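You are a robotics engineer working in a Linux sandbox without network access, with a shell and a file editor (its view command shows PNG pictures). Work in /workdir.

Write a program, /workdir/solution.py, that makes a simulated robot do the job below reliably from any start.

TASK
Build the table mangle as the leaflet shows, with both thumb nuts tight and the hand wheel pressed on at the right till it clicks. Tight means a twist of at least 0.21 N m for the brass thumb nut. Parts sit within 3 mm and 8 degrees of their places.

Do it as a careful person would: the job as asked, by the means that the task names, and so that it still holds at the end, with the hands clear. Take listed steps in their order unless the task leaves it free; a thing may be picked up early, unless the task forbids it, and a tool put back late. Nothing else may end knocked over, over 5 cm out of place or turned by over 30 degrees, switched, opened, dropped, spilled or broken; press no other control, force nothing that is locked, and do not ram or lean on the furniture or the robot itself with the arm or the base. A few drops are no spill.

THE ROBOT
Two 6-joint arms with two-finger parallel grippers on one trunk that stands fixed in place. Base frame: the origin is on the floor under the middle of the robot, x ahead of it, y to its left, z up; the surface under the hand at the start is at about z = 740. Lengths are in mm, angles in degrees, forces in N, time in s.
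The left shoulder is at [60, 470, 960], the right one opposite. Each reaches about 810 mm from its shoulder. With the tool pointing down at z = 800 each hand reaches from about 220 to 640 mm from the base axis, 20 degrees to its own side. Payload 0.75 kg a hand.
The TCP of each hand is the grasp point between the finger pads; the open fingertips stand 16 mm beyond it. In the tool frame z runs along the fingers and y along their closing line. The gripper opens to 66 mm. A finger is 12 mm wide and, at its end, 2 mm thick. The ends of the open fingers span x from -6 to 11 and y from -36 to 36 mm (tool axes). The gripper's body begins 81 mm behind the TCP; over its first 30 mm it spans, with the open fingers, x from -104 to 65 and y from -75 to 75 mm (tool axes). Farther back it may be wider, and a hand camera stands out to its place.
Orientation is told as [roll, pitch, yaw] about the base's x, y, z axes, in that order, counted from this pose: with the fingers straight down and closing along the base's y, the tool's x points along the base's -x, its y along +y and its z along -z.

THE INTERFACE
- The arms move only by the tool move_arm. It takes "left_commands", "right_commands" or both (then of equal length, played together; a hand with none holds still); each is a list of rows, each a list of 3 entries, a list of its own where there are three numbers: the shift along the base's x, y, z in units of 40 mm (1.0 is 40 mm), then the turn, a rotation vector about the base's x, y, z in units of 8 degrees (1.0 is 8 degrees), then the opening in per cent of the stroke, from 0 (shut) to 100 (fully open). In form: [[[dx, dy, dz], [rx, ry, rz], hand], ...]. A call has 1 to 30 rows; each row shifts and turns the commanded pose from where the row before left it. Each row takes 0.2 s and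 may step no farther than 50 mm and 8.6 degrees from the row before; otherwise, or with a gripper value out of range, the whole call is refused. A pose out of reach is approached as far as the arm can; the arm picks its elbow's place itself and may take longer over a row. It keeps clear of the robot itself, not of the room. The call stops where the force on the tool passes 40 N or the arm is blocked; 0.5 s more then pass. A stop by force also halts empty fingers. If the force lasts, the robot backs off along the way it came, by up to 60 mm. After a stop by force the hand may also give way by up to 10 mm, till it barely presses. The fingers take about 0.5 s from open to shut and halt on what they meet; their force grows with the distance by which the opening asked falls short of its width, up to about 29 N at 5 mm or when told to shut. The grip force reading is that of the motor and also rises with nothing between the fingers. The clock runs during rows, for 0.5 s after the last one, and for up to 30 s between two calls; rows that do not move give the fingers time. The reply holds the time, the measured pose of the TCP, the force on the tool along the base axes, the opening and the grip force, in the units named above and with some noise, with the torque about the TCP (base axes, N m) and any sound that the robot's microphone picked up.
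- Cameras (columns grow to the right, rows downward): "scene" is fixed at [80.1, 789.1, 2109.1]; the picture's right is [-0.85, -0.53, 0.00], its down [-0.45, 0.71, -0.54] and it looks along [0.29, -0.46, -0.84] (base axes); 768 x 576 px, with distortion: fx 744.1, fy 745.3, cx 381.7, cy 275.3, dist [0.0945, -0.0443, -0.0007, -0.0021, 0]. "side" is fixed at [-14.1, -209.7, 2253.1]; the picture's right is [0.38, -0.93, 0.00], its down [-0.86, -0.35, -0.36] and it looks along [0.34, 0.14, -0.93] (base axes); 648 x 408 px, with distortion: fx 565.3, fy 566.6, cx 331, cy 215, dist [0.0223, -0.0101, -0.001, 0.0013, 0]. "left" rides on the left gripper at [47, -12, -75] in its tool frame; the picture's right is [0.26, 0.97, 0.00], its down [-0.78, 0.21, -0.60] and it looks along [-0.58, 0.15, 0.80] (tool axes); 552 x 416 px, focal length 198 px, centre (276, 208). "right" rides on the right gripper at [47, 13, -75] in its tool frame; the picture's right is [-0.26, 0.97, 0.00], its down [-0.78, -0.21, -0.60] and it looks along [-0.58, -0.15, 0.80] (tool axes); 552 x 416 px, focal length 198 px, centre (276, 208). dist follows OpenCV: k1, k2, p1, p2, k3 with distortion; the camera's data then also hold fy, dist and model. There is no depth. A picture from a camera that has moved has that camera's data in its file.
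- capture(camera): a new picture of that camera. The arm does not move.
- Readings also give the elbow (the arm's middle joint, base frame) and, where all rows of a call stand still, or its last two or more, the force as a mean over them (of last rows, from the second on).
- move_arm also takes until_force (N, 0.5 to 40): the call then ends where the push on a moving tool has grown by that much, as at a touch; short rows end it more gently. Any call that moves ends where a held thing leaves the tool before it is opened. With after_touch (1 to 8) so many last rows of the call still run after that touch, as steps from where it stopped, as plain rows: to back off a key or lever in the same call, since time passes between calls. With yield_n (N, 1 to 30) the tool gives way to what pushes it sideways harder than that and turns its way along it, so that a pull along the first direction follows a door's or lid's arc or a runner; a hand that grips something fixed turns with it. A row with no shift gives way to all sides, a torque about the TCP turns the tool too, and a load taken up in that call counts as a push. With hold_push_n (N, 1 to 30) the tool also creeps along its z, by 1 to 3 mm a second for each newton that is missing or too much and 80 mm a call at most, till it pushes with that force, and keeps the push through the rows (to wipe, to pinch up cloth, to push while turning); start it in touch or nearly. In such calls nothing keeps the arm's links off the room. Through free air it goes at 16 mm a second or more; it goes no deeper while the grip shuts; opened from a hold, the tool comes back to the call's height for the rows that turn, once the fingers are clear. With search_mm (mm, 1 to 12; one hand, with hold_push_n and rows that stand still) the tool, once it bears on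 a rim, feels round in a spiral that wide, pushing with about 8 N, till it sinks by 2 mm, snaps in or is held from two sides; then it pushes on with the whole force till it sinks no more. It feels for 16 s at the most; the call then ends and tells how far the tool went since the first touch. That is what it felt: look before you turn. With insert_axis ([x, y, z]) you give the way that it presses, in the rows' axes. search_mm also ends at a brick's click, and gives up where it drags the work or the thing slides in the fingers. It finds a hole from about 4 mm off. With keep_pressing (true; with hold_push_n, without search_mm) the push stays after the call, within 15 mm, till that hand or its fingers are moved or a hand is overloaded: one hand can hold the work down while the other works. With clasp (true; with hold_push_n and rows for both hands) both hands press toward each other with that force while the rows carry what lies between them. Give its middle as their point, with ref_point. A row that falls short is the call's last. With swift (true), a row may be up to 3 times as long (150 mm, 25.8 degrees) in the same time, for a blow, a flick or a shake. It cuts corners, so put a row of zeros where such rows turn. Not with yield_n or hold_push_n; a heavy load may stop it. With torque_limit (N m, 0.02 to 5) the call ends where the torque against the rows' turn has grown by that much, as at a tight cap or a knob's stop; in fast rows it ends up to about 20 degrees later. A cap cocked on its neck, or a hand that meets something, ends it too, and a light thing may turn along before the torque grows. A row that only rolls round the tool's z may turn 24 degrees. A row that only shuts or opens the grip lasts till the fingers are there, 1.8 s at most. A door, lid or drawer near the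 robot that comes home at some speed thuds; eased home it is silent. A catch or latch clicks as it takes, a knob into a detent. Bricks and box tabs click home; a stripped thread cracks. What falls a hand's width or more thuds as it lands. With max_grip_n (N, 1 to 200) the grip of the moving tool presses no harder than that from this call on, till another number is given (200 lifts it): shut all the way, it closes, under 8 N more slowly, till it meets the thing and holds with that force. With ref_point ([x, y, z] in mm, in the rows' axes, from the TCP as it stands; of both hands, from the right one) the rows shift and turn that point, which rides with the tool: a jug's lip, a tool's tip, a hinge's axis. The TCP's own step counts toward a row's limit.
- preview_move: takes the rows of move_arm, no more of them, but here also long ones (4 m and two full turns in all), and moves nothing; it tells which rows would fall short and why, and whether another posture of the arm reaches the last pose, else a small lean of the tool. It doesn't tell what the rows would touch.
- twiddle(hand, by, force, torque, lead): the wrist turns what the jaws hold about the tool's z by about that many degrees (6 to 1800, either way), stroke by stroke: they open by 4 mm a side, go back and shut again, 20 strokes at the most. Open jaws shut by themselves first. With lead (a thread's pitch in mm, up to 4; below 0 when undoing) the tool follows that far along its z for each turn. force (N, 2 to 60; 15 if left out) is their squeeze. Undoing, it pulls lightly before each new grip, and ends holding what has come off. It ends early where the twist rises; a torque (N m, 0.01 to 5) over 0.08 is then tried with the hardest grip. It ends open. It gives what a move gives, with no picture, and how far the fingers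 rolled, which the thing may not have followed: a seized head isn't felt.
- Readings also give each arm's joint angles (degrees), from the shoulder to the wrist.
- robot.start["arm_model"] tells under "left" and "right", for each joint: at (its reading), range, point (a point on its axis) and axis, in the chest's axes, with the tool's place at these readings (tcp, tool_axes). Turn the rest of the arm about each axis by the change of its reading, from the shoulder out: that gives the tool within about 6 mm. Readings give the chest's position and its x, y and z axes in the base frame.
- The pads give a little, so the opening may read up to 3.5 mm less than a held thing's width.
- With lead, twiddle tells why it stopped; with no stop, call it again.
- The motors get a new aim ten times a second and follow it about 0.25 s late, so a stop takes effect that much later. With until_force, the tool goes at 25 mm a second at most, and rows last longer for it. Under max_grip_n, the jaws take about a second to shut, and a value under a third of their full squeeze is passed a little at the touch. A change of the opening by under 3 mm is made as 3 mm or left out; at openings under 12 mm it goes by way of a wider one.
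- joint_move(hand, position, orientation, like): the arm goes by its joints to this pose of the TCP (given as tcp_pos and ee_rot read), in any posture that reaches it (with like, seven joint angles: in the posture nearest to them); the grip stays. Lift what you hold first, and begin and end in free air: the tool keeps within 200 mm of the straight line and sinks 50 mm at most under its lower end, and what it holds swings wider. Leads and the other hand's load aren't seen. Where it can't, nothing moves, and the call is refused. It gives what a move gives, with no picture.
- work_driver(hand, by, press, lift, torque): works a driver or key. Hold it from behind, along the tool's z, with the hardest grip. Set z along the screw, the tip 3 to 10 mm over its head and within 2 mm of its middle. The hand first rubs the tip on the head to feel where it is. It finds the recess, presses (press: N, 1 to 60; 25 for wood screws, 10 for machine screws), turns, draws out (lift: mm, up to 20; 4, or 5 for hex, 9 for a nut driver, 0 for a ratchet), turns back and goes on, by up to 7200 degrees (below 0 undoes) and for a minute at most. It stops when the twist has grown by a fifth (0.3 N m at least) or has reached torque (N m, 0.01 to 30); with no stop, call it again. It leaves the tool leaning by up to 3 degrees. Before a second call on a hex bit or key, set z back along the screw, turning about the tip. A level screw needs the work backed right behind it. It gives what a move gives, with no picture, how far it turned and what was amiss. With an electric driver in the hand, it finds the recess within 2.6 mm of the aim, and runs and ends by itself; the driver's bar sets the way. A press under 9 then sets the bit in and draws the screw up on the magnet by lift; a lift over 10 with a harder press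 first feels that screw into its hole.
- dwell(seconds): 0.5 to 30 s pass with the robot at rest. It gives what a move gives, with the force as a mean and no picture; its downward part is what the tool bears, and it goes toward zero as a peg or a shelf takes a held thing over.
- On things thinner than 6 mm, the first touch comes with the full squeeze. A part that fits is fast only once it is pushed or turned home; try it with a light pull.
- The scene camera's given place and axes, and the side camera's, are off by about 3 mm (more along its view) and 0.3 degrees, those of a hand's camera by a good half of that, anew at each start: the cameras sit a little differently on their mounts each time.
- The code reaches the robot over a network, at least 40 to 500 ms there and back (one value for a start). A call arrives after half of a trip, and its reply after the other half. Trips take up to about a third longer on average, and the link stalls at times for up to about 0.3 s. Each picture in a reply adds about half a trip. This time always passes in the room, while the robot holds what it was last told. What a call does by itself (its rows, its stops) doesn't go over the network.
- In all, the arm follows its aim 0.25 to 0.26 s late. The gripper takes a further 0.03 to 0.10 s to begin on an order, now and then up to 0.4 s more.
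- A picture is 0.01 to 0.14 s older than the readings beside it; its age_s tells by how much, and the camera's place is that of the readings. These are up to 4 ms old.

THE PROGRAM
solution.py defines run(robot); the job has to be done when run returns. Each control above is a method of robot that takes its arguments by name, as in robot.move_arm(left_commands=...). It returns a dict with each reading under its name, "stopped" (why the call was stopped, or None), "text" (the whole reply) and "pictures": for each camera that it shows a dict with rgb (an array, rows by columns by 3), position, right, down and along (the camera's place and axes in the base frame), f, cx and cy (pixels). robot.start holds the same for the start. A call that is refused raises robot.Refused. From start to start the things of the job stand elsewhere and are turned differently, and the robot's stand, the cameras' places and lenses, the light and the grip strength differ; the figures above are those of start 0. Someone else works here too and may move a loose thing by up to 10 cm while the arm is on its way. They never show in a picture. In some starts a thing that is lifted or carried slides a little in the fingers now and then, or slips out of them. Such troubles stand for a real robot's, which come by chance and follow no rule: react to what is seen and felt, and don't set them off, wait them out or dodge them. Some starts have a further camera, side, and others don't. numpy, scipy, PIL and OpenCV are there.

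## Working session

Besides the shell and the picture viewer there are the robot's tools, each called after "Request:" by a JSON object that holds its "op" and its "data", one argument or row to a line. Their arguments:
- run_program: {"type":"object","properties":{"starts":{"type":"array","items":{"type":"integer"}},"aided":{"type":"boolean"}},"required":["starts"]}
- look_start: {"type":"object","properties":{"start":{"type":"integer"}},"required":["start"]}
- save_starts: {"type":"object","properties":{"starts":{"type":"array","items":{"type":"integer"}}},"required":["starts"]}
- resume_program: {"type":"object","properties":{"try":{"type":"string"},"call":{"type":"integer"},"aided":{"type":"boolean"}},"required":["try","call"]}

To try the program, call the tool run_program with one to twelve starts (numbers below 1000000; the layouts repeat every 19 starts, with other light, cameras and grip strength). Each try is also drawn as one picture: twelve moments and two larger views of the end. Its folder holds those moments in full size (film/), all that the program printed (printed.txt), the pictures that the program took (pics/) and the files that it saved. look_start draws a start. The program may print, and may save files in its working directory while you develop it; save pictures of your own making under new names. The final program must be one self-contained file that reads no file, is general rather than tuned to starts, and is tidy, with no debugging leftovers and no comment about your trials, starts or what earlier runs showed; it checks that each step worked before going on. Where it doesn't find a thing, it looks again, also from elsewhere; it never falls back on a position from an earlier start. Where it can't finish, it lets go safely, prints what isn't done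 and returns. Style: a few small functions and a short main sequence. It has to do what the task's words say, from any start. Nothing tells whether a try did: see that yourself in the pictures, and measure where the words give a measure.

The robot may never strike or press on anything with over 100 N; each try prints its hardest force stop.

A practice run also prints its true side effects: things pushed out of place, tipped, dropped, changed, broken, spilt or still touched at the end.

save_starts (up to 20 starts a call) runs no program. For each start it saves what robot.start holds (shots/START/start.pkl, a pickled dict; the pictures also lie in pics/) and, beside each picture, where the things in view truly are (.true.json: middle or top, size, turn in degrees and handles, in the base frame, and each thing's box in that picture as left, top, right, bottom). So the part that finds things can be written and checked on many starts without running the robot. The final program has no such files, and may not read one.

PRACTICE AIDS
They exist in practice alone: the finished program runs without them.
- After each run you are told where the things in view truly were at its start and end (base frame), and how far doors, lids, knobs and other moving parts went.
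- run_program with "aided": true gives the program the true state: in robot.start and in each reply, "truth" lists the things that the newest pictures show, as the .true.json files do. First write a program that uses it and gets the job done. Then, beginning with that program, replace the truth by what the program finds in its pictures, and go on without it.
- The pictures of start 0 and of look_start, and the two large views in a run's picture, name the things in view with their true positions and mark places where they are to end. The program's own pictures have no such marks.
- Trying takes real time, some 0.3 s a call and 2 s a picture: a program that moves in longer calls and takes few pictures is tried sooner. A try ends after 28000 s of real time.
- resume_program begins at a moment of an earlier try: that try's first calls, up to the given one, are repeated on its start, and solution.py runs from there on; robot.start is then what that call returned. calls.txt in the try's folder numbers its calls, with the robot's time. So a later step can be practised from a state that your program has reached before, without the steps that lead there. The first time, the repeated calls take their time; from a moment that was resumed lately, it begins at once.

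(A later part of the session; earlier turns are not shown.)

```bash
cd /workdir && sed -n 130,300p src/e_vision.py
```

```text
    steps = np.arange(-reach - 1, reach + 1.01, 0.5)
    lines = pixels[:, None] + steps[:, None] * normals[:, None]
    profile = sample(view.rgb, lines)
    strength = norm(profile[:, 2:] - profile[:, :-2], axis=2) / np.sqrt(4 * profile.mean((1, 2)) + 1)[:, None]
    if reach > 3:
        strength[inner == ''] = 0
        for colour in set(inner) & set(COLOURS):
            share = sample(view.share(colour), lines[inner == colour])
            strength[inner == colour] = 4 * (share[:, :-2] - share[:, 2:])
    steps = steps[1:-1]
    best = np.clip((strength * np.exp(-0.5 * (steps / reach) ** 2)).argmax(1), 1, len(steps) - 2)
    a, b, c = (strength[np.arange(len(best)), best + k] for k in (-1, 0, 1))
    offset = steps[best] + 0.25 * np.clip((a - c) / np.minimum(a - 2 * b + c, -1e-6), -2, 2)
    return offset, (b >= a) & (b >= c) & (b > 0.4)


def trace(view, body, others):
    """The body's edges just as the view shows them; they can stand for its shape while it moves little before the camera."""
    points, pixels, normals, inner = outline(view, body, others, 2)
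    offset, found = find_edges(view, pixels, normals, inner, 2)
    depth = carry(inv(view.pose) @ body.pose, points)[:, 2:]
    points = carry(inv(body.pose), view.eye() + depth * view.rays(pixels + offset[:, None] * normals))
    return Tracing(points[found], normals[found], inner[found])


class Fit:
    """Moves a body so that its edges meet those in the views.

    doubt tells how far it may be off in shift and turn, along the axes of the pose pivot."""

    def __init__(self, body, views, others, doubt, pivot, reaches=(3, 2, 2), step=np.zeros(6)):
        self.pivot, self.step = pivot, step
        self.body = Body(body.shape, pivot @ pose_of(step) @ inv(pivot) @ body.pose)
        self.prior = self.weight = np.diag(1 / np.maximum(doubt, 1e-3) ** 2)
        self.expected, self.score = 0, 0
        for reach in reaches:
            matches = [m for m in (self.match(view, others, reach) for view in views) if m]
            for _ in range(3):
                self.improve(matches, reach)
                self.body.pose = self.pivot @ pose_of(self.step) @ inv(self.pivot) @ body.pose
            self.expected = sum(m[4] for m in matches)
            self.met = sum((abs(self.misses(*m[:4])) < reach / 2).sum() for m in matches)
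            self.score = self.met / (self.expected + 10)
        self.pose = self.body.pose

    def match(self, view, others, reach):
        points, pixels, normals, inner = outline(view, self.body, others, reach)
        if len(points) > 5:
            offset, found = find_edges(view, pixels, normals, inner, reach)
            return view, points[found], normals[found], (pixels + offset[:, None] * normals)[found], len(points)

    def misses(self, view, points, normals, targets):
        return ((targets - view.pixels(carry(self.body.pose, points))) * normals).sum(1)

    def improve(self, matches, reach):
        """One robust Gauss-Newton step."""
        self.weight, pull = self.prior.copy(), -self.prior @ self.step
        for view, points, normals, targets, count in matches:
            miss, world = self.misses(view, points, normals, targets), carry(self.body.pose, points)
            local = carry(inv(view.pose), world)
            slope = np.c_[normals, -(normals * local[:, :2]).sum(1) / local[:, 2]] * view.focal / local[:, 2:]
            slope = slope @ view.pose[:3, :3].T @ self.pivot[:3, :3]
            J = np.c_[slope, np.radians(np.cross(carry(inv(self.pivot), world) - self.step[:3], slope))]
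            w = 1 / (1 + (miss / (0.3 * reach)) ** 2) / (0.3 * reach) ** 2 / max(1, count / 40)
            self.weight += J.T @ (J * w[:, None])
            pull += J.T @ (miss * w)
        self.step = self.step + np.linalg.solve(self.weight, pull)


def best_fit(body, views, others, doubt, pivot, reaches=(3, 3, 2, 2)):
    """Like Fit, but begun from the most promising of many trial steps."""
    random, starts = np.random.default_rng(0), [np.zeros(6)]
    outlines = [(view, *outline(view, body, others, 3)) for view in views]
    outlines = [(view, *(a[::len(a) // 120 + 1] for a in arrays)) for view, *arrays in outlines if len(arrays[0]) > 5]

    def merit(steps):
        poses, total = pivot @ pose_of(steps) @ inv(pivot) @ body.pose, -0.004 * ((steps / doubt) ** 2).sum(1)
        for view, points, _, normals, inner in outlines:
            within, beyond = (view.pixels(carry(poses, points)) + s * normals for s in (-1.8, 1.8))
            fit = np.tanh(norm(np.sqrt(sample(view.rgb, within)) - np.sqrt(sample(view.rgb, beyond)), axis=2) / 2)
            for colour in set(inner) & set(COLOURS):
                a, b = (sample(view.share(colour), pixels[:, inner == colour]) for pixels in (within, beyond))
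                fit[:, inner == colour] += 0.7 * (a - b) + 0.3 * a
            total += fit.mean(1) / len(outlines)
        return total

    steps = random.normal(size=(1500, 6)) * doubt
    steps = steps[np.argsort(-merit(steps))[:25]]
    for scale in (0.25, 0.1):
        trials = steps[:, None] + random.normal(size=(len(steps), 40, 6)) * doubt * scale
        merits = merit(trials.reshape(-1, 6)).reshape(len(steps), -1)
        steps = trials[np.arange(len(steps)), merits.argmax(1)][np.argsort(-merits.max(1))]
    for step in steps:
        if len(starts) < 4 and all(norm((step - start) / doubt) > 0.8 for start in starts[1:]):
            starts.append(step)
    fits = [Fit(body, views, others, doubt, pivot, reaches, step) for step in starts]
    return max(fits, key=lambda fit: fit.score + 0.5 * merit(fit.step[None])[0])


def cautious_fit(body, views, others, usual, wide, pivot, reaches=(3, 2, 2)):
    """A fit within the usual doubt, unless one within the wide doubt is clearly better."""
    near, far = Fit(body, views, others, usual, pivot, reaches), best_fit(body, views, others, wide, pivot, reaches)
    return far if far.score > 1.15 * near.score and far.met > 1.15 * near.met + 6 else near


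def cover(body, view, doubt, random):
    """The camera's pose, up to far off the view's, at which the body's outline encloses its colour best."""
    colour, steps = body.shape.colours[0], np.zeros((1, 6))
    points, _, normals, inner = outline(view, body, [], 3)
    chosen = random.permutation(np.flatnonzero(inner == colour))[:200]
    if len(chosen) < 20:
        return view.pose
    points, normals = carry(inv(view.pose) @ body.pose, points[chosen]), normals[chosen]
    for scale, blur, keep in ((1, 5, 100), (0.3, 3.5, 40), (0.15, 2.5, 15), (0.07, 1.5, 1)):
        steps = steps[random.integers(len(steps), size=3000)] + random.normal(size=(3000, 6)) * doubt * scale
        share, pixels = cv2.GaussianBlur(view.share(colour), (0, 0), blur), view.pixels(carry(view.pose @ pose_of(steps), points))
        merit = (sample(share, pixels - blur * normals) - sample(share, pixels + blur * normals)).mean(1)
        steps = steps[np.argsort(0.002 * ((steps / doubt) ** 2).sum(1) - merit)[:keep]]
    return view.pose @ inv(pose_of(steps[0]))


def inner_shares(view, pixels, normals, inner):
    """How much the pixels just within an outline have the colours that they should."""
    within = (pixels - 1.3 * normals)[None]
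    return np.concatenate([[], *(sample(view.share(colour), within[:, inner == colour])[0] for colour in set(inner) & set(COLOURS))])


def evidence(body, view, others):
    """How many more of the body's edges and colours the view shows than chance would."""
    points, *edges = outline(view, body, others, 2)
    if not len(points):
        return 0
    offset, found = find_edges(view, *edges, 2)
    return (found & (abs(offset) < 1.3)).sum() - 0.35 * len(points) + (inner_shares(view, *edges) - 0.5).sum()


def plan_view(shape, rest):
    """Points on top of the resting shape that have its main colour, and points around it."""
    body, corners = Body(shape, rest), carry(rest, shape.corners)
    low, high = corners.min(0), corners.max(0)
    spacing, margin = np.prod((high - low)[:2]) ** 0.5 / 8, 0.3 * high[2] + 2
    axes = [np.arange(a - margin - spacing, b + margin + 2 * spacing, spacing) for a, b in zip(low[:2], high[:2])]
    grid = np.array(list(itertools.product(*[a - a.mean() + m for a, m in zip(axes, (low + high) / 2)], [0])))
    eye = np.array([0, 0, 1e5])
    depth, colour, _ = body.cast(eye, grid - eye)
    distance = norm(grid[:, None] - grid[colour != ''], axis=2).min(1)
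    inside = colour == shape.colours[0]
    ring = grid[(distance > margin + spacing / 2) & (distance <= margin + 1.5 * spacing)]
    return eye + depth[inside, None] * (grid[inside] - eye), ring + [0, 0, high[2] / 2]


def spot(view, shape, rest, places, others):
    """Poses on the table at which the resting shape would cover its colour best, with that measure."""
    share, (inside, ring) = view.share(shape.colours[0]), plan_view(shape, rest)
    anchor = inside[norm(inside - inside.mean(0), axis=1).argmin()]
    places = places + [0, 0, anchor[2]]
    places = places[sample(share, view.pixels(places)) > 0.4]
    places = places[view.shows(places, others)]
    for body in others:
        places = places[body.shape.gap(carry(inv(body.pose), places), 10) > 6]
    if not len(places):
        return []
    turns = turn(Z, np.arange(0, 360, min(15, 500 / shape.radius))) @ shift(*-anchor)
    scores = np.array([sample(share, view.pixels(places[:, None] + carry(T, inside))).mean(1)
                       - sample(share, view.pixels(places[:, None] + carry(T, ring))).mean(1) for T in turns])
    found = []
    while len(found) < 3 and scores.max() > 0.25:
        k, i = np.unravel_index(scores.argmax(), scores.shape)
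        found.append((scores[k, i], shift(*places[i]) @ turns[k] @ rest))
        scores[:, norm(places - places[i], axis=1) < shape.radius] = 0
    return found
```

```bash
cd /workdir && cat runs/077_start179/printed.txt | head -40; cat src/m_job.py; cat src/f_arm.py
```

```text
the top bar has shifted in the fingers
the left arm was stopped in row 5 (left hand): the arm was blocked; the commanded pose is now the measured one
the left arm was stopped in row 5 (left hand): the arm was blocked; the commanded pose is now the measured one
the top bar has shifted in the fingers
the left arm was stopped in row 3 (left hand): the force on the tool passed its limit at 40 N (the readings are from after the stop); the commanded pose is now the measured one
the left arm was stopped in row 5 (left hand): the arm was blocked; the commanded pose is now the measured one
the left arm was stopped in row 1 (left hand): the arm was blocked; the commanded pose is now the measured one
the left arm was stopped in row 3 (left hand): the arm was blocked; the commanded pose is now the measured one
the thumb nut was not where it had been
the right arm was stopped in row 4 (right hand): the held thing left the tool; the commanded pose is now the measured one
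the hand wheel slipped out of the fingers
# ---------------------------------------------------------------- the job

Step = collections.namedtuple('Step', 'name side ways seat')


def steps():
    """The leaflet's steps, with ways and seats in the frame's axes."""
    sides, wheel = (-1, 1), shift(0, -123.5, 69.4) @ turn(X, 90)
    return [Step('drip pan', 0, pan_ways(), shift(z=10.5)),
            *[Step('bearing', s, slide_ways(s, 49.5, (0, 20, 40, 55, 65, 75, 90)), shift(0, 95 * s, 49.5)) for s in sides],
            Step('grey roller', 0, roller_ways(69.5, 86), shift(z=69.5)),
            Step('cream roller', 0, roller_ways(109.7, 182), shift(z=109.7)),
            *[Step('pressure block', s, slide_ways(s, 122, (0, 10, 20)), shift(0, 95 * s, 122)) for s in sides],
            *[Step('buffer', s, buffer_ways(shift(0, 95 * s, 122)), shift(0, 95 * s, 141.5)) for s in sides],
            Step('top bar', 0, bar_ways(), shift(z=166.3)),
            *[Step('thumb nut', s, nut_ways(s), shift(-19.5 * s, 95 * s, 181.3)) for s in sides],
            Step('feed board', 0, board_ways(), shift(-52, 0, 68)),
            Step('hand wheel', 0, wheel_ways(wheel), wheel)]


def pick_part(cell, step):
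    """The loose part for the step; of two, the one that lies more to the step's side."""
    loose = [part for part in cell.parts if part.name == step.name and not part.seated]
    return max(loose, key=lambda part: -np.inf if part.pose is None else step.side * part.pose[1, 3])


def carry_out(cell, step):
    part, seat = pick_part(cell, step), cell.frame.pose @ step.seat
    ways = [(cost, cell.frame.pose @ np.array(way)) for cost, way in step.ways]
    (fasten if part.shape is NUT else mount)(cell, part, ways, seat)


def clear_hands(cell):
    """Lays down what a hand still holds and takes both arms away from the table; each gets two tries."""
    put_down(cell)
    for arm in 2 * list(cell.arms.values()):
        try:
            cell.park(arm)
        except Trouble as trouble:
            print(trouble)


def run(robot):
    cell, to_do = Cell(robot), steps()
    try:
        cell.find_frame()
        find_parts(cell)
        while to_do:
            carry_out(cell, to_do[0])
            to_do.pop(0)
    except Trouble as trouble:
        print(f'{trouble}; not done:', ', '.join(step.name for step in to_do))
    clear_hands(cell)
# ---------------------------------------------------------------- moving one arm

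STROKE = 66.0
ROW_GRAIN = np.repeat([0.1, 0.01], 3)  # to which the robot rounds a row's shift and turn
ARM_WEIGHTS = np.array([9.5, 6.9, 3.7])  # N, lumped at the elbow, the wrist and the TCP
SOFTNESS = np.array([0, 0.171, 0.14, 0.53, 0.4, 0])  # degrees that each joint sags under 1 N m
GIVE = np.array([0.8, 0.27, 0.3, 1.2, 0.37, 0])  # the same for what the hand pushes against
FRICTION, FRICTION_GROWTH = np.array([0.07, 0.29, 0.45, 0.19, 0.2, 0.14]), np.array([0, 0.082, 0, 0, 0, 0])
MOST_STRAIN = 11.2  # N m; near this torque the shoulder rises slowly, beyond it not at all
MOST_WAIST_TORQUE = 7.7
ROUGH, FINE = np.array([4, 4, 6, 2, 2, 2]), np.array([1.5, 1.5, 2, 1.5, 1.5, 1.5])


class Stopped(Trouble):
    """The robot ended a move because something resisted."""


class Arm:
    """One arm. Poses are true ones; joint angles are as the arm reads them.

    A joint sags under its load, and only moves once its aim is far enough ahead to overcome
    its friction; so all aims lead by that much."""

    def __init__(self, robot, hand):
        self.robot, self.hand = robot, hand
        self.errors, self.drift, self.opening, self.load, self.heard = np.zeros(15), np.eye(4), 100, None, ''
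        self.read(robot.start)
        self.forget_aim()
        picture = robot.start['pictures'][hand]
        self.focal, self.centre = picture['f'], np.array([picture['cx'], picture['cy']])
        self.mount = inv(forward(hand, self.q)) @ camera_pose(picture)
        self.table_tone = None

    def read(self, reply):
        q = np.delete(reply[self.hand + '_joint angles'], 2)
        J, miss = jacobian(self.hand, q)[:3], reply[self.hand + '_tcp_pos'] - forward(self.hand, q)[:3, 3]
        self.q = q + J.T @ np.linalg.solve(J @ J.T + 12 * np.eye(3), miss)
        self.width, self.reply = reply[self.hand + '_grip_width'], reply
        self.heard += str(reply.get('heard', ''))
        self.force, self.torque = (np.array(reply[self.hand + name]) for name in ('_ft_force', '_wrist_torque'))

    def base(self):
        return self.drift @ shift(*self.errors[12:])

    def tool(self, q=None):
        return self.base() @ forward(self.hand, (self.q if q is None else q) + self.errors[:6])

    def load_pose(self):
        return self.tool() @ self.load.in_tool

    def joints(self, tool, bend=None):
        bend = self.q[4] if bend is None else bend
        return inverse(self.hand, inv(self.base()) @ tool, bend) - self.errors[:6]

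    def camera_in_tool(self):
        return self.mount @ pose_of(self.errors[6:12])

    def pieces(self, q, width):
        """Shapes of the arm, with their poses at joint angles q and the spacing to test them at."""
        upper, fore, _, tool = (self.base() @ link for link in links(self.hand, q + self.errors[:6]))
        return [(UPPER_LINK, upper, 25), (FORE_LINK, fore, 12), *hand_pieces(self.hand, tool, width)]

    def bodies(self):
        return [Body(shape, pose) for shape, pose, _ in self.pieces(self.q, self.width)]

    def torques(self, q, load=None):
        """What each joint has to bear against gravity."""
        load = load or self.load
        nudged = links(self.hand, np.asarray(q)[..., None, :] + 0.01 * np.eye(7, 6))[1:]
        energy = np.stack([link[..., 2, 3] for link in nudged], -1) @ (ARM_WEIGHTS + [0, 0, load.weight if load else 0])
        return np.degrees(energy[..., :6] - energy[..., 6:]) / 10

    def strain(self, q, load=None):
        return -self.torques(q, load)[..., 1]

    def aims(self, q, heading):
        """Joint aims that leave the arm at q, each joint having last moved the way of its heading."""
        torques = self.torques(q)
        return q + SOFTNESS * torques + heading * (FRICTION + FRICTION_GROWTH * abs(torques))

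    def forget_aim(self):
        self.aim, self.aim_known, self.heading = forward(self.hand, self.q), False, np.zeros(6)

    def take_in(self, reply):
        self.read(reply)
        if reply['stopped'] or 'out of reach' in reply['text']:
            self.forget_aim()
        if why := reply['stopped']:
            raise (Trouble if 'left the tool' in why else Stopped)(f'the {self.hand} arm was {why}')

    def send(self, aims, lengths, fingers=None, **options):
        """Sets the fingers, if asked, and plays rows that lead through the poses; each takes at least its length in rows."""
        rows = []
        if fingers is not None:
            self.opening = float(np.clip(100 * fingers / STROKE, 0, 100))
            rows.append([[0, 0, 0], [0, 0, 0], self.opening])
        for aim, length in zip(aims, lengths):
            step = step_between(self.aim, aim)
            for left in range(int(max(norm(step[:3]) / 48, norm(step[3:]) / 8.3, length)) + 1, 0, -1):
                step = np.round(step_between(self.aim, aim) / left / ROW_GRAIN) * ROW_GRAIN
                rows.append([(step[:3] / 40).tolist(), (step[3:] / 8).tolist(), self.opening])
                self.aim = stepped(self.aim, step)
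        for i in range(0, len(rows), 30):
            try:
                self.take_in(self.robot.move_arm(**{self.hand + '_commands': rows[i:i + 30]}, **options))
            except self.robot.Refused as refusal:
                self.forget_aim()
                raise Trouble(f'the {self.hand} arm refused a move: {refusal}')

    def set_fingers(self, width, **options):
        self.send([self.aim], [0], width, **options)

    def drive(self, path, pace=0, push=np.zeros(3), **options):
        """Goes through the joint angles of the path; each takes one row, or pace rows if that is more.

        The joints lead by as much more as they give way when the hand exerts the force push."""
        path = np.array(path)
        if np.isnan(path).any() or abs(np.diff([self.q, *path], axis=0)).max() > 45:
            raise Trouble(f'the {self.hand} arm cannot go that way')
        if not self.aim_known:
            self.joint_move(self.q)
        steps, headings = np.diff([self.q, *path], axis=0), []
        for step in steps:
            self.heading = np.where(abs(step) > 0.04 / len(path), np.sign(step), self.heading * 0.5 ** (1 / len(path)))
            headings.append(self.heading)
        rising_rate = np.maximum(2.2 * (MOST_STRAIN + 0.3 - self.strain(path)), 0.3)
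        lead = GIVE * np.degrees(push @ jacobian(self.hand, path[-1])[:3]) / 1000
        self.send(forward(self.hand, self.aims(path, np.array(headings)) + lead),
                  np.maximum(-steps[:, 1] / rising_rate, pace - 1), **options)

    def joint_move(self, q):
        """Returns whether the robot took the move."""
        heading = np.clip(q - self.q, -1, 1)
        aim = self.aims(q, heading)
        tool = forward(self.hand, aim)
        angles = Rotation.from_matrix((tool @ turn(Y, 180))[:3, :3]).as_euler('xyz', degrees=True)
        try:
            reply = self.robot.joint_move(hand=self.hand, position=tool[:3, 3].tolist(),
                                          orientation=angles.tolist(), like=np.insert(aim, 2, 0).tolist())
        except self.robot.Refused:
            return False
        self.aim, self.aim_known, self.heading = tool, True, heading
        self.take_in(reply)
        return True

    def swing(self, q):
        """Goes straight through joint space to joint angles nearby; by rows where the shoulder needs time."""
        heavy = q[1] < self.q[1] - 2 and self.strain([self.q, q]).max() > 8.7
        if heavy or not self.joint_move(q):
            self.drive(fill_in([self.q, q], 30)[1:])
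        if abs(q - self.q).max() > 40:
            raise Trouble(f'the {self.hand} arm did not get where it was sent')

    def glide(self, goal, spacing=8, **options):
        """Goes straight to the tool pose, by about spacing mm a row."""
        start, step = self.tool(), step_between(self.tool(), goal)
        count = int(max(norm(step[:3]), 2 * norm(step[3:])) / spacing) + 1
        self.drive(self.joints(np.array([stepped(start, step * (k + 1) / count) for k in range(count)])), **options)

    def settle(self, goal, within=FINE, tries=6, point=np.eye(4)):
        """Corrects until the pose point, which rides with the tool, is where the goal puts it.

        Returns the step that is left."""
        for k in range(tries + 1):
            here = self.tool() @ point
            miss = step_between(here, goal @ point)
            if norm(miss / within) < 1 or k == tries:
                return miss
            J = step_between(here, self.tool(self.q + 0.01 * np.eye(6)) @ point).T / 0.01 / within[:, None]
            damping = np.diag([1, 3, 1, 1, 1, 1]) * 0.06 / within[3] ** 2
            self.drive([self.q + np.linalg.solve(J.T @ J + damping, J.T @ (miss / within))])


def hand_pieces(hand, tool, width):
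    return [(PALM[hand], tool, 9), *[(FINGER, pose, 4) for pose in finger_poses(tool, width)]]
```

```bash
cd /workdir && ls runs/077_start179 | head; ls runs/077_start179/pics 2>/dev/null | wc -l; grep -n -i -E 'stopp|block' runs/077_start179/calls.txt | cut -c1-250 | head -20; head -c 600 runs/077_start179/calls.txt
```

```text
calls.txt
film
film.png
pics
printed.txt
solution.py
356
1 5.1 s joint_move
2 6.4 s joint_move
3 7.7 s joint_move
4 7.7 s capture
5 9.3 s dwell
6 9.4 s capture
7 11.9 s joint_move
8 13.5 s joint_move
9 13.6 s capture
10 16.2 s joint_move
11 17.9 s joint_move
12 17.9 s capture
13 20.5 s joint_move
14 22.1 s joint_move
15 22.2 s capture
16 24.7 s joint_move
17 26.2 s joint_move
18 26.2 s capture
19 29.1 s move_arm
20 30.6 s joint_move
21 32.1 s joint_move
22 33.0 s joint_move
23 33.1 s capture
24 35.4 s move_arm
25 36.8 s joint_move
26 38.2 s joint_move
27 39.6 s joint_move
28 40.5 s joint_move
29 40.6 s capture
30 42.6 s joint_move
31 44.4 s joint_mo
```

```bash
cd /workdir && awk '$2>640 && $2<790' runs/077_start179/calls.txt | tr '\n' ';' | sed 's/ s / /g; s/joint_move/J/g; s/move_arm/M/g; s/capture/C/g' | cut -c1-3000; echo; cat w/tp.py; python w/tp.py 077_start179 650 760
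```

```text
530 640.2 M;531 641.0 M;532 641.8 M;533 642.5 M;534 643.3 M;535 644.0 M;536 644.8 M;537 645.6 M;538 646.3 M;539 647.3 M;540 648.0 M;541 648.8 M;542 648.8 C;543 649.9 M;544 651.1 M;545 652.8 M;546 652.9 C;547 656.8 M;548 661.6 M;549 662.9 J;550 663.9 M;551 665.5 J;552 666.9 J;553 667.7 M;554 667.8 C;555 669.5 M;556 669.5 C;557 670.4 M;558 672.3 M;559 672.4 C;560 673.8 M;561 673.8 C;562 675.2 J;563 677.2 J;564 679.1 J;565 681.1 J;566 682.0 J;567 683.2 M;568 683.2 C;569 685.1 M;570 685.1 C;571 686.6 M;572 687.4 M;573 688.2 M;574 688.9 M;575 689.7 M;576 690.5 M;577 691.2 M;578 692.0 M;579 692.7 M;580 693.5 M;581 694.2 M;582 695.0 M;583 695.8 M;584 696.5 M;585 697.3 M;586 698.0 M;587 698.8 M;588 698.8 C;589 700.3 M;590 701.5 M;591 703.0 M;592 703.1 C;593 705.2 M;594 706.7 M;595 707.6 J;596 709.5 J;597 711.4 J;598 713.3 J;599 714.2 J;600 714.9 M;601 715.0 C;602 716.9 M;603 716.9 C;604 717.8 M;605 718.9 M;606 719.0 C;607 720.4 M;608 720.5 C;609 722.2 M;610 723.4 J;611 725.0 J;612 726.7 J;613 728.4 J;614 729.5 J;615 730.3 M;616 730.3 C;617 731.9 dwell;618 732.0 C;619 733.4 M;620 735.2 M;621 736.8 M;622 737.7 M;623 739.2 J;624 740.1 M;625 741.7 M;626 742.6 M;627 743.5 J;628 744.3 M;629 745.8 M;630 749.3 M;631 750.8 J;632 759.0 M;633 759.8 J;634 760.5 M;635 762.0 M;636 763.6 M;637 764.9 J;638 766.1 J;639 766.3 C;640 768.3 J;641 768.3 C;642 769.9 J;643 770.0 C;644 780.5 M;645 781.6 J;646 783.0 J;647 784.4 J;648 785.5 J;649 786.8 J;650 787.7 J;651 788.5 M;652 788.5 C;

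"tp.py RUN t0 t1 [cols]: the pictures that the program took in that time, into /tmp/a.jpg"
import glob,sys,json,cv2,numpy as np
run,t0,t1=sys.argv[1],float(sys.argv[2]),float(sys.argv[3]); cols=int(sys.argv[4]) if len(sys.argv)>4 else 4
caps=[l.split() for l in open(f'/workdir/runs/{run}/calls.txt') if 'capture' in l]
files=sorted([f for f in glob.glob(f'/workdir/runs/{run}/pics/*.png') if not f.split('/')[-1].startswith('000')],key=lambda f:int(f.split('/')[-1].split('_')[0]))
print(len(caps),len(files))
ims=[]
for c,f in zip(caps,files):
    if t0<=float(c[1])<=t1:
        m=cv2.resize(cv2.imread(f),(414,312)); cv2.putText(m,f'{c[0]} {c[1]}s {f.split("/")[-1]}',(5,20),0,0.6,(0,255,255),2); ims.append(m)
ims+=[ims[0]*0]*(-len(ims)%cols)
cv2.imwrite('/tmp/a.jpg',np.vstack([np.hstack(ims[i:i+cols]) for i in range(0,len(ims),cols)]))
174 174
```

View /tmp/a.jpg

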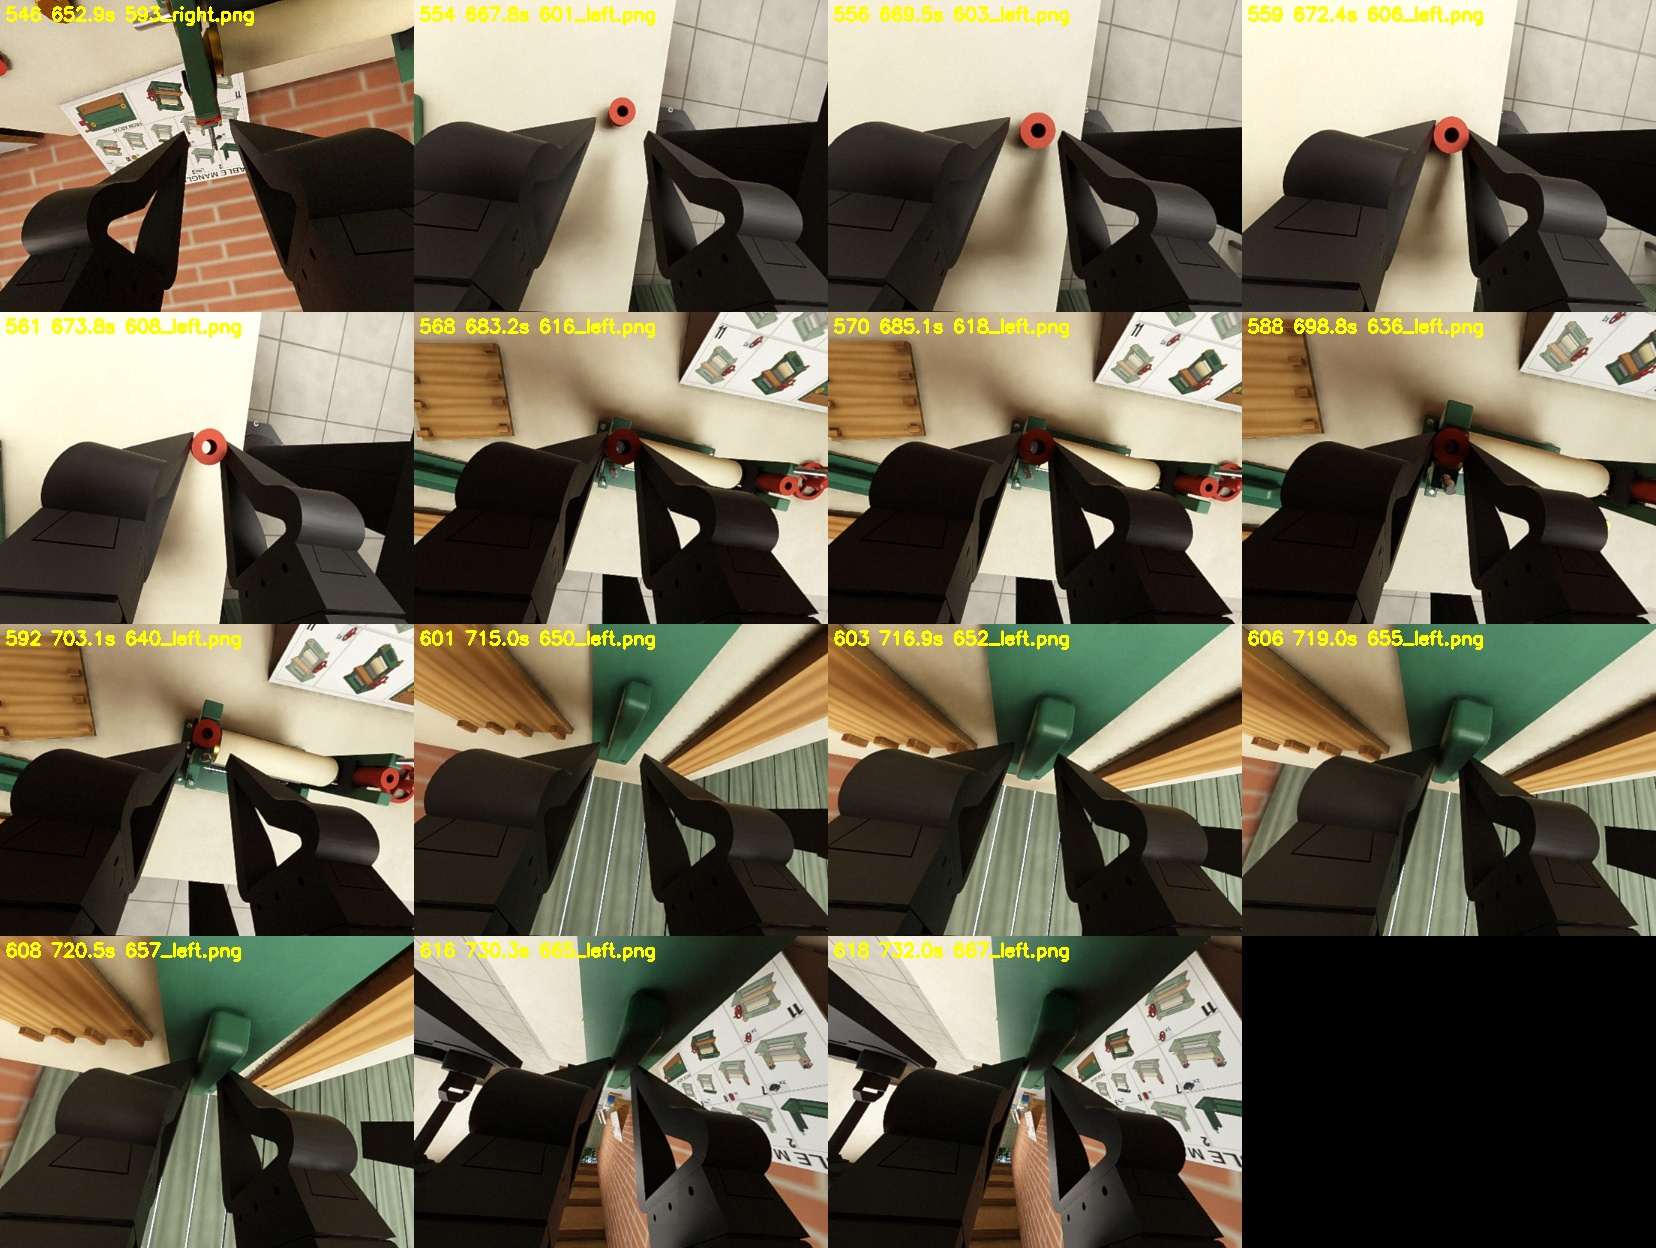

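```bash
cd /workdir && cat w/hooks.py | head -120; cat w/S.py; ls runs/081_start179; sed -n 1,128p src/e_vision.py
```

```text
# ---- DEV HOOKS
import pickle,time,traceback,sys,os
np.set_printoptions(precision=1,suppress=True,linewidth=200,legacy='1.25')
_src=open('/workdir/w/P.py').read(); exec(_src[_src.index('def draw('):])
class Rec:
    def __init__(s,robot):
        s._r=robot; s.start=robot.start; s.Refused=robot.Refused; s.log=[('start',{},s.pack(robot.start))]; s.n=0; s.t=0; s.truth=robot.start.get('truth')
    def pack(s,r):
        r=dict(r)
        if r.get('pictures'): r['pictures']={k:{**p,'rgb':cv2.imencode('.png',p['rgb'],[cv2.IMWRITE_PNG_COMPRESSION,1])[1]} for k,p in r['pictures'].items() if k in SIDE}
        return r
    def __getattr__(s,name):
        def call(**kw):
            try: r=getattr(s._r,name)(**kw)
            except s.Refused as e: s.log.append((name,kw,{'refused':str(e)})); say('REFUSED',name,e,np.array(kw.get('like',0))); raise
            s.n+=1; s.t=r.get('t',s.t); s.log.append((name,kw,s.pack(r)))
            if r.get('heard') or r.get('stopped'): say('EVENT',r.get('heard'),r.get('stopped'))
            if r.get('truth'): s.truth=r['truth']
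            return r
        return call
def recorded(body):
    def run(robot):
        R=robot if type(robot).__name__=='Replay' else Rec(robot); globals()['ROBOT']=R; t=time.process_time()
        try: body(R)
        except Exception: traceback.print_exc(file=sys.stdout)
        print('cpu',round(time.process_time()-t),'calls',R.n)
        if R is not robot: [pickle.dump(R.log[i:i+350],open(f'log_{i//350:02d}.pkl','wb')) for i in range(0,len(R.log),350)]; pickle.dump(FITS,open('fits.pkl','wb')); print('\n'*3000)
    return run
def say(*a): print(f'[{ROBOT.n} {ROBOT.t:.0f}s]',*a,flush=True)
def desc(o):
    T=o.way[-1]@o.grip; q=o.arm.joints(np.array(o.way)@o.grip,o.bend)
    return f"{o.kind}:{o.arm.hand[0]} c{o.cost:.1f} w{o.width:.0f} t{np.degrees(np.arccos(-T[2,2])):.0f} az{np.degrees(np.arctan2(T[1,2],T[0,2])):.0f}{'v^'[int(T[2,0]>0)]} L{leeway(q).min():.0f} z{o.way[-1][2,3]-740:.0f}"+(' >'+desc(o.taker) if o.taker else '')
SHEET=[]
def note(cell,kind,*a):
    if kind=='search': say('search',a[0].name,[round(m,2) for m,_ in a[1][:4]],a[1] and round(a[1][0][1].score,2),a[1] and xyz(a[1][0][1].pose))
    elif kind=='move': say(desc(a[0]))
    elif len(a)==3 and isinstance(a[2],Fit):
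        body,view,fit=a; say(kind,getattr(body,'name',''),view.hand,f'{fit.score:.2f} {fit.met}',fit.step,'sd',np.sqrt(np.diag(inv(fit.weight))))
        b=body if kind=='frame' else fit.body
        try: SHEET.append(draw(view,[b],cell.things(body),size=330,pad=25,text=f'{ROBOT.n} {kind} {fit.score:.2f}'))
        except Exception as e: pass
    else: say(kind,*a)
Cell.note=note
def flush_sheet(name):
    if SHEET: tile(SHEET[:25],f'sheet_{name}.jpg',5); del SHEET[:25]
    if SHEET: flush_sheet(name+'b')
def snapshot(cell,k):
    names={id(p):i for i,p in enumerate(cell.parts)}
    arms={h:{**{n:v for n,v in a.__dict__.items() if n not in('robot','load','reply')},'load':names.get(id(a.load))} for h,a in cell.arms.items()}
    parts=[{n:v for n,v in p.__dict__.items() if n in('pose','in_tool','held_width','seated','last_seen','turns_done')}|{'tracing':p.tracing and (tuple(p.tracing.shape),p.tracing.pose)} for p in cell.parts]
    pickle.dump(dict(arms=arms,parts=parts,frame=cell.frame.pose,rest=cell.rest.pose,home=cell.rest_home,k=k,n=ROBOT.n,start=START,v=2),open(f'snap_{k}.pkl','wb')); say('== SNAP',k)
def restore(path,robot=None):
    import types
    S=pickle.load(open(path,'rb')); c=Cell(types.SimpleNamespace(start=S['start'])); c.robot=robot; globals()['START']=S['start']
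    if 'v' not in S: S['parts'][:2]=S['parts'][1::-1]
    for p,d in zip(c.parts,S['parts']):
        p.__dict__.update(d)
        if p.tracing: p.tracing=Body(Tracing(*p.tracing[0]),p.tracing[1])
    for h,a in c.arms.items():
        a.__dict__.update({n:v for n,v in S['arms'][h].items() if n not in('band','wound','wound_doubt')}); a.robot=robot; robot and a.read(robot.start); a.aim=S['arms'][h].get('aim',forward(h,a.q)); a.load=None if a.load is None else c.parts[a.load]
    c.frame.pose=c.table.pose=S['frame']; c.rest.pose=S['rest']; c.rest_home=S.get('home',S['rest']); c.unseen=[Body(LEAFLET_ZONE,c.frame.pose)]
    if robot: robot.n=S['n']
    return c,S['k']
def begin(robot,resume=None):
    if resume: return restore(resume,robot)
    globals()['START']={**{k:v for k,v in robot.start.items() if k!='pictures'},'pictures':{h:{**robot.start['pictures'][h],'rgb':None} for h in SIDE}}
    c=Cell(robot); c.find_frame(); say('frame',xyz(c.frame.pose),len(c.sightings),[a.errors for a in c.arms.values()]); del SHEET[:]
    find_parts(c); return c,0
FITS=[]; _note=Cell.note; _look=Cell.look
def look2(cell,arm):
    v=_look(cell,arm); v.level=arm.table_tone; v.first_pose=v.pose; v.n=ROBOT.n; return v
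def note2(cell,kind,*a):
    if len(a)==3 and isinstance(a[2],Fit):
        body,v,fit=a; arm=cell.arms[v.hand]
        FITS.append(dict(n=ROBOT.n,kind=kind,name=getattr(body,'name','frame'),part=cell.parts.index(body) if body in cell.parts else -1,before=body.pose,pose=fit.pose,score=fit.score,
            view={k:x for k,x in v.__dict__.items() if k not in('rgb','tones','shares')},poses=[p.pose for p in cell.parts],frame=cell.frame.pose,rest=cell.rest.pose,tool=arm.tool()))
    elif kind in('width','poke','misfit'): FITS.append(dict(n=ROBOT.n,kind=kind))
    _note(cell,kind,*a)
Cell.note=note2; Cell.look=look2
_init=Cell.__init__
def init2(cell,robot): globals()['CELL']=cell; _init(cell,robot)
Cell.__init__=init2
def NOTE(*a): CELL.note(*a)
"load dev build offline; usage: exec, then c,k=restore(path)"
import sys,os,types
os.system('cd /workdir && python w/build.py dev >/dev/null && cp solution.py /tmp/devsol.py')
exec(compile(open('/tmp/devsol.py').read(),'/tmp/devsol.py','exec'))
ROBOT=types.SimpleNamespace(n=0,t=0)
def step_of(c,k):
    s=steps()[k]; return pick_part(c,s),[(cost,c.frame.pose@np.array(w)) for cost,w in s.ways],c.frame.pose@s.seat
calls.txt
film
film.png
fits.pkl
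log_00.pkl
pics
printed.txt
sheet_9.jpg
snap_10.pkl
snap_9.pkl
solution.py
# ---------------------------------------------------------------- seeing

# Colours beside the table's: centre and spread of log(R/G), log(B/G) and log(G). Tin mirrors the room, in several tones.
COLOURS = {'green': ((-0.52, -0.16, -1.0), (0.22, 0.2, 1.0)),
           'red': ((1.1, -0.13, -1.7), (0.5, 0.35, 1.5)),
           'wood': ((0.37, -0.46, -1.1), (0.19, 0.24, 1.3)),
           'brass': ((0.36, -1.22, -0.8), (0.38, 0.4, 1.3)),
           'black': ((-0.02, 0.1, -1.8), (0.15, 0.18, 0.75)),
           'grey': ((-0.05, 0.13, -0.9), (0.1, 0.09, 0.55)),
           'tin': ((-0.06, 0.17, -0.05), (0.1, 0.055, 0.7),
                   (0.04, 0.09, -0.9), (0.13, 0.09, 0.4),
                   (0.24, -0.07, -1.1), (0.07, 0.1, 0.45))}
Tracing = collections.namedtuple('Tracing', 'points normals inner')


def sample(image, pixels):
    """Interpolated values at an array of pixel rows."""
    return cv2.remap(image, pixels.astype(np.float32), None, cv2.INTER_LINEAR, borderMode=cv2.BORDER_REPLICATE)


class Camera:
    """A hand camera at a pose of the tool, with the fingers before it."""

    def __init__(self, arm, tool):
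        self.focal, self.centre, self.in_tool, self.width = arm.focal, arm.centre, arm.camera_in_tool(), arm.width
        self.pose = tool @ self.in_tool

    def tool(self):
        return self.pose @ inv(self.in_tool)

    def eye(self):
        return self.pose[:3, 3]

    def pixels(self, points):
        local = carry(inv(self.pose), points)
        return self.focal * local[..., :2] / np.maximum(local[..., 2:], 1e-3) + self.centre

    def rays(self, pixels):
        """Rays of unit depth through the pixels."""
        return np.c_[(pixels - self.centre) / self.focal, np.ones(len(pixels))] @ self.pose[:3, :3].T

    def shows(self, points, others=()):
        """Which points lie in the picture, hidden neither by the hand nor by other bodies."""
        pixels = self.pixels(points)
        seen = (pixels > 4).all(1) & (pixels < 2 * self.centre - [5, 28]).all(1)
        for body in [Body(FINGER, T) for T in finger_poses(self.tool(), self.width)] + list(others):
            i = np.flatnonzero(seen)
            rays, to = points[i] - self.eye(), body.middle() - self.eye()
            i = i[norm(np.cross(unit(rays), to), axis=1) < body.shape.radius]
            if len(i):
                seen[i] = body.cast(self.eye(), points[i] - self.eye())[0] > 0.995
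        return seen


def camera_pose(picture):
    T = shift(*picture['position'])
    T[:3, :3] = Rotation.from_matrix(np.transpose([picture[k] for k in ('right', 'down', 'along')])).as_matrix()
    return T


class View(Camera):
    """A picture of a hand camera."""

    def __init__(self, arm, picture):
        super().__init__(arm, arm.tool())
        self.hand, self.q, self.rgb = arm.hand, arm.q, np.float32(picture['rgb'])
        self.as_read = inv(forward(self.hand, self.q)) @ camera_pose(picture)
        self.pose = arm.drift @ self.pose_with(arm.errors)
        self.tones, self.shares = None, {}

    def pose_with(self, errors):
        """The camera's pose, given the arm's errors: those of the joints, the camera's mount and the base."""
        return shift(*errors[12:]) @ forward(self.hand, self.q + errors[:6]) @ self.as_read @ pose_of(errors[6:12])

    def balance(self, table, usual):
        """Takes the table's colour in this picture as the measure for all colours."""
        spots = carry(table, np.array(list(itertools.product(range(-220, 160, 8), range(-450, 450, 8), [0]))))
        logs = np.log(cv2.GaussianBlur(self.rgb, (0, 0), 0.6) + 6)
        tones = np.dstack([logs[..., 0] - logs[..., 1], logs[..., 2] - logs[..., 1], logs[..., 1]])
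        found = sample(tones, np.vstack([self.pixels(spots[self.shows(spots)]), self.centre])[None])[0]
        found = found[found[:, 2] > np.percentile(found[:, 2], 90) - 0.4]
        level = np.median(found, axis=0) if len(found) > 100 else np.zeros(3)
        if usual is not None:
            level = np.r_[usual[:2], level[2] if abs(level - usual)[:2].max() < 0.05 and len(found) > 100 else usual[2]]
        self.tones = np.float32(tones - level)
        return level

    def share(self, colour):
        """How much each pixel looks like the colour, from 0 to 1."""
        if colour not in self.shares:
            tones = np.float32(COLOURS[colour]).reshape(-1, 2, 3)
            off = np.min([(((self.tones - centre) / spread) ** 2).sum(2) for centre, spread in tones], axis=0)
            self.shares[colour] = 1 / (1 + off ** 3 / 8)
        return self.shares[colour]


def outline(view, body, others, reach):
    """Edge samples that the view should show: model points, pixels, outward normals, inner colours."""
    shape, eye = body.shape, view.eye()
    if isinstance(shape, Tracing):
        points, normals, inner = (column[view.shows(carry(body.pose, shape.points), others)] for column in shape)
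        return points, view.pixels(carry(body.pose, points)), normals, inner
    sight = carry(inv(body.pose), eye[None]) - shape.points
    a, b = (sight * shape.face_a).sum(1) > 0, (sight * shape.face_b).sum(1) > 0
    i = np.flatnonzero((a != b) | (a & b & shape.sharp))
    points = carry(body.pose, shape.points[i])
    depth = (points - eye) @ view.pose[:3, 2]
    keep = (depth > 20) & (body.cast(eye, points - eye)[0] > 1 - 0.4 / norm(points - eye, axis=1))
    i, points, depth = i[keep], points[keep], depth[keep, None]
    pixels = view.pixels(points)
    normals = unit(view.pixels(points + shape.along[i] @ body.pose[:3, :3].T * 0.1) - pixels)[:, ::-1] * [1, -1]
    (t1, c1, n1), (t2, c2, n2) = (body.cast(eye, view.rays(pixels + s * normals)) for s in (1.2, -1.2))
    jump = abs(np.minimum(t1, 999) - np.minimum(t2, 999)) > 0.07 * depth[:, 0]
    keep = (c1 != c2) | jump | ((c1 != '') & ((n1 * n2).sum(1) < 0.85)) | (shape.edge_colour[i] == 'hole')
    normals[t1 < t2] *= -1
    inner = np.where(c1 == c2, '', np.where(t1 < t2, c1, c2))
    for s in (-min(reach, 3) - 1, 0, 2):
        keep[keep] = view.shows((eye + depth * view.rays(pixels + s * normals))[keep], others)
    i = i[keep]
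    out, rim = unit(shape.face_a[i] + shape.face_b[i]), unit(np.cross(shape.along[i], sight[i]))
    out = np.where((a != b)[i, None], rim * np.sign((rim * out).sum(1, keepdims=True)), out)
    points = shape.cores[i] + shape.rounding[i] * out
    return points, view.pixels(carry(body.pose, points)), normals[keep], inner[keep]


def find_edges(view, pixels, normals, inner, reach):
    """Distance along each normal to the edge in the picture, and whether there is one.
```

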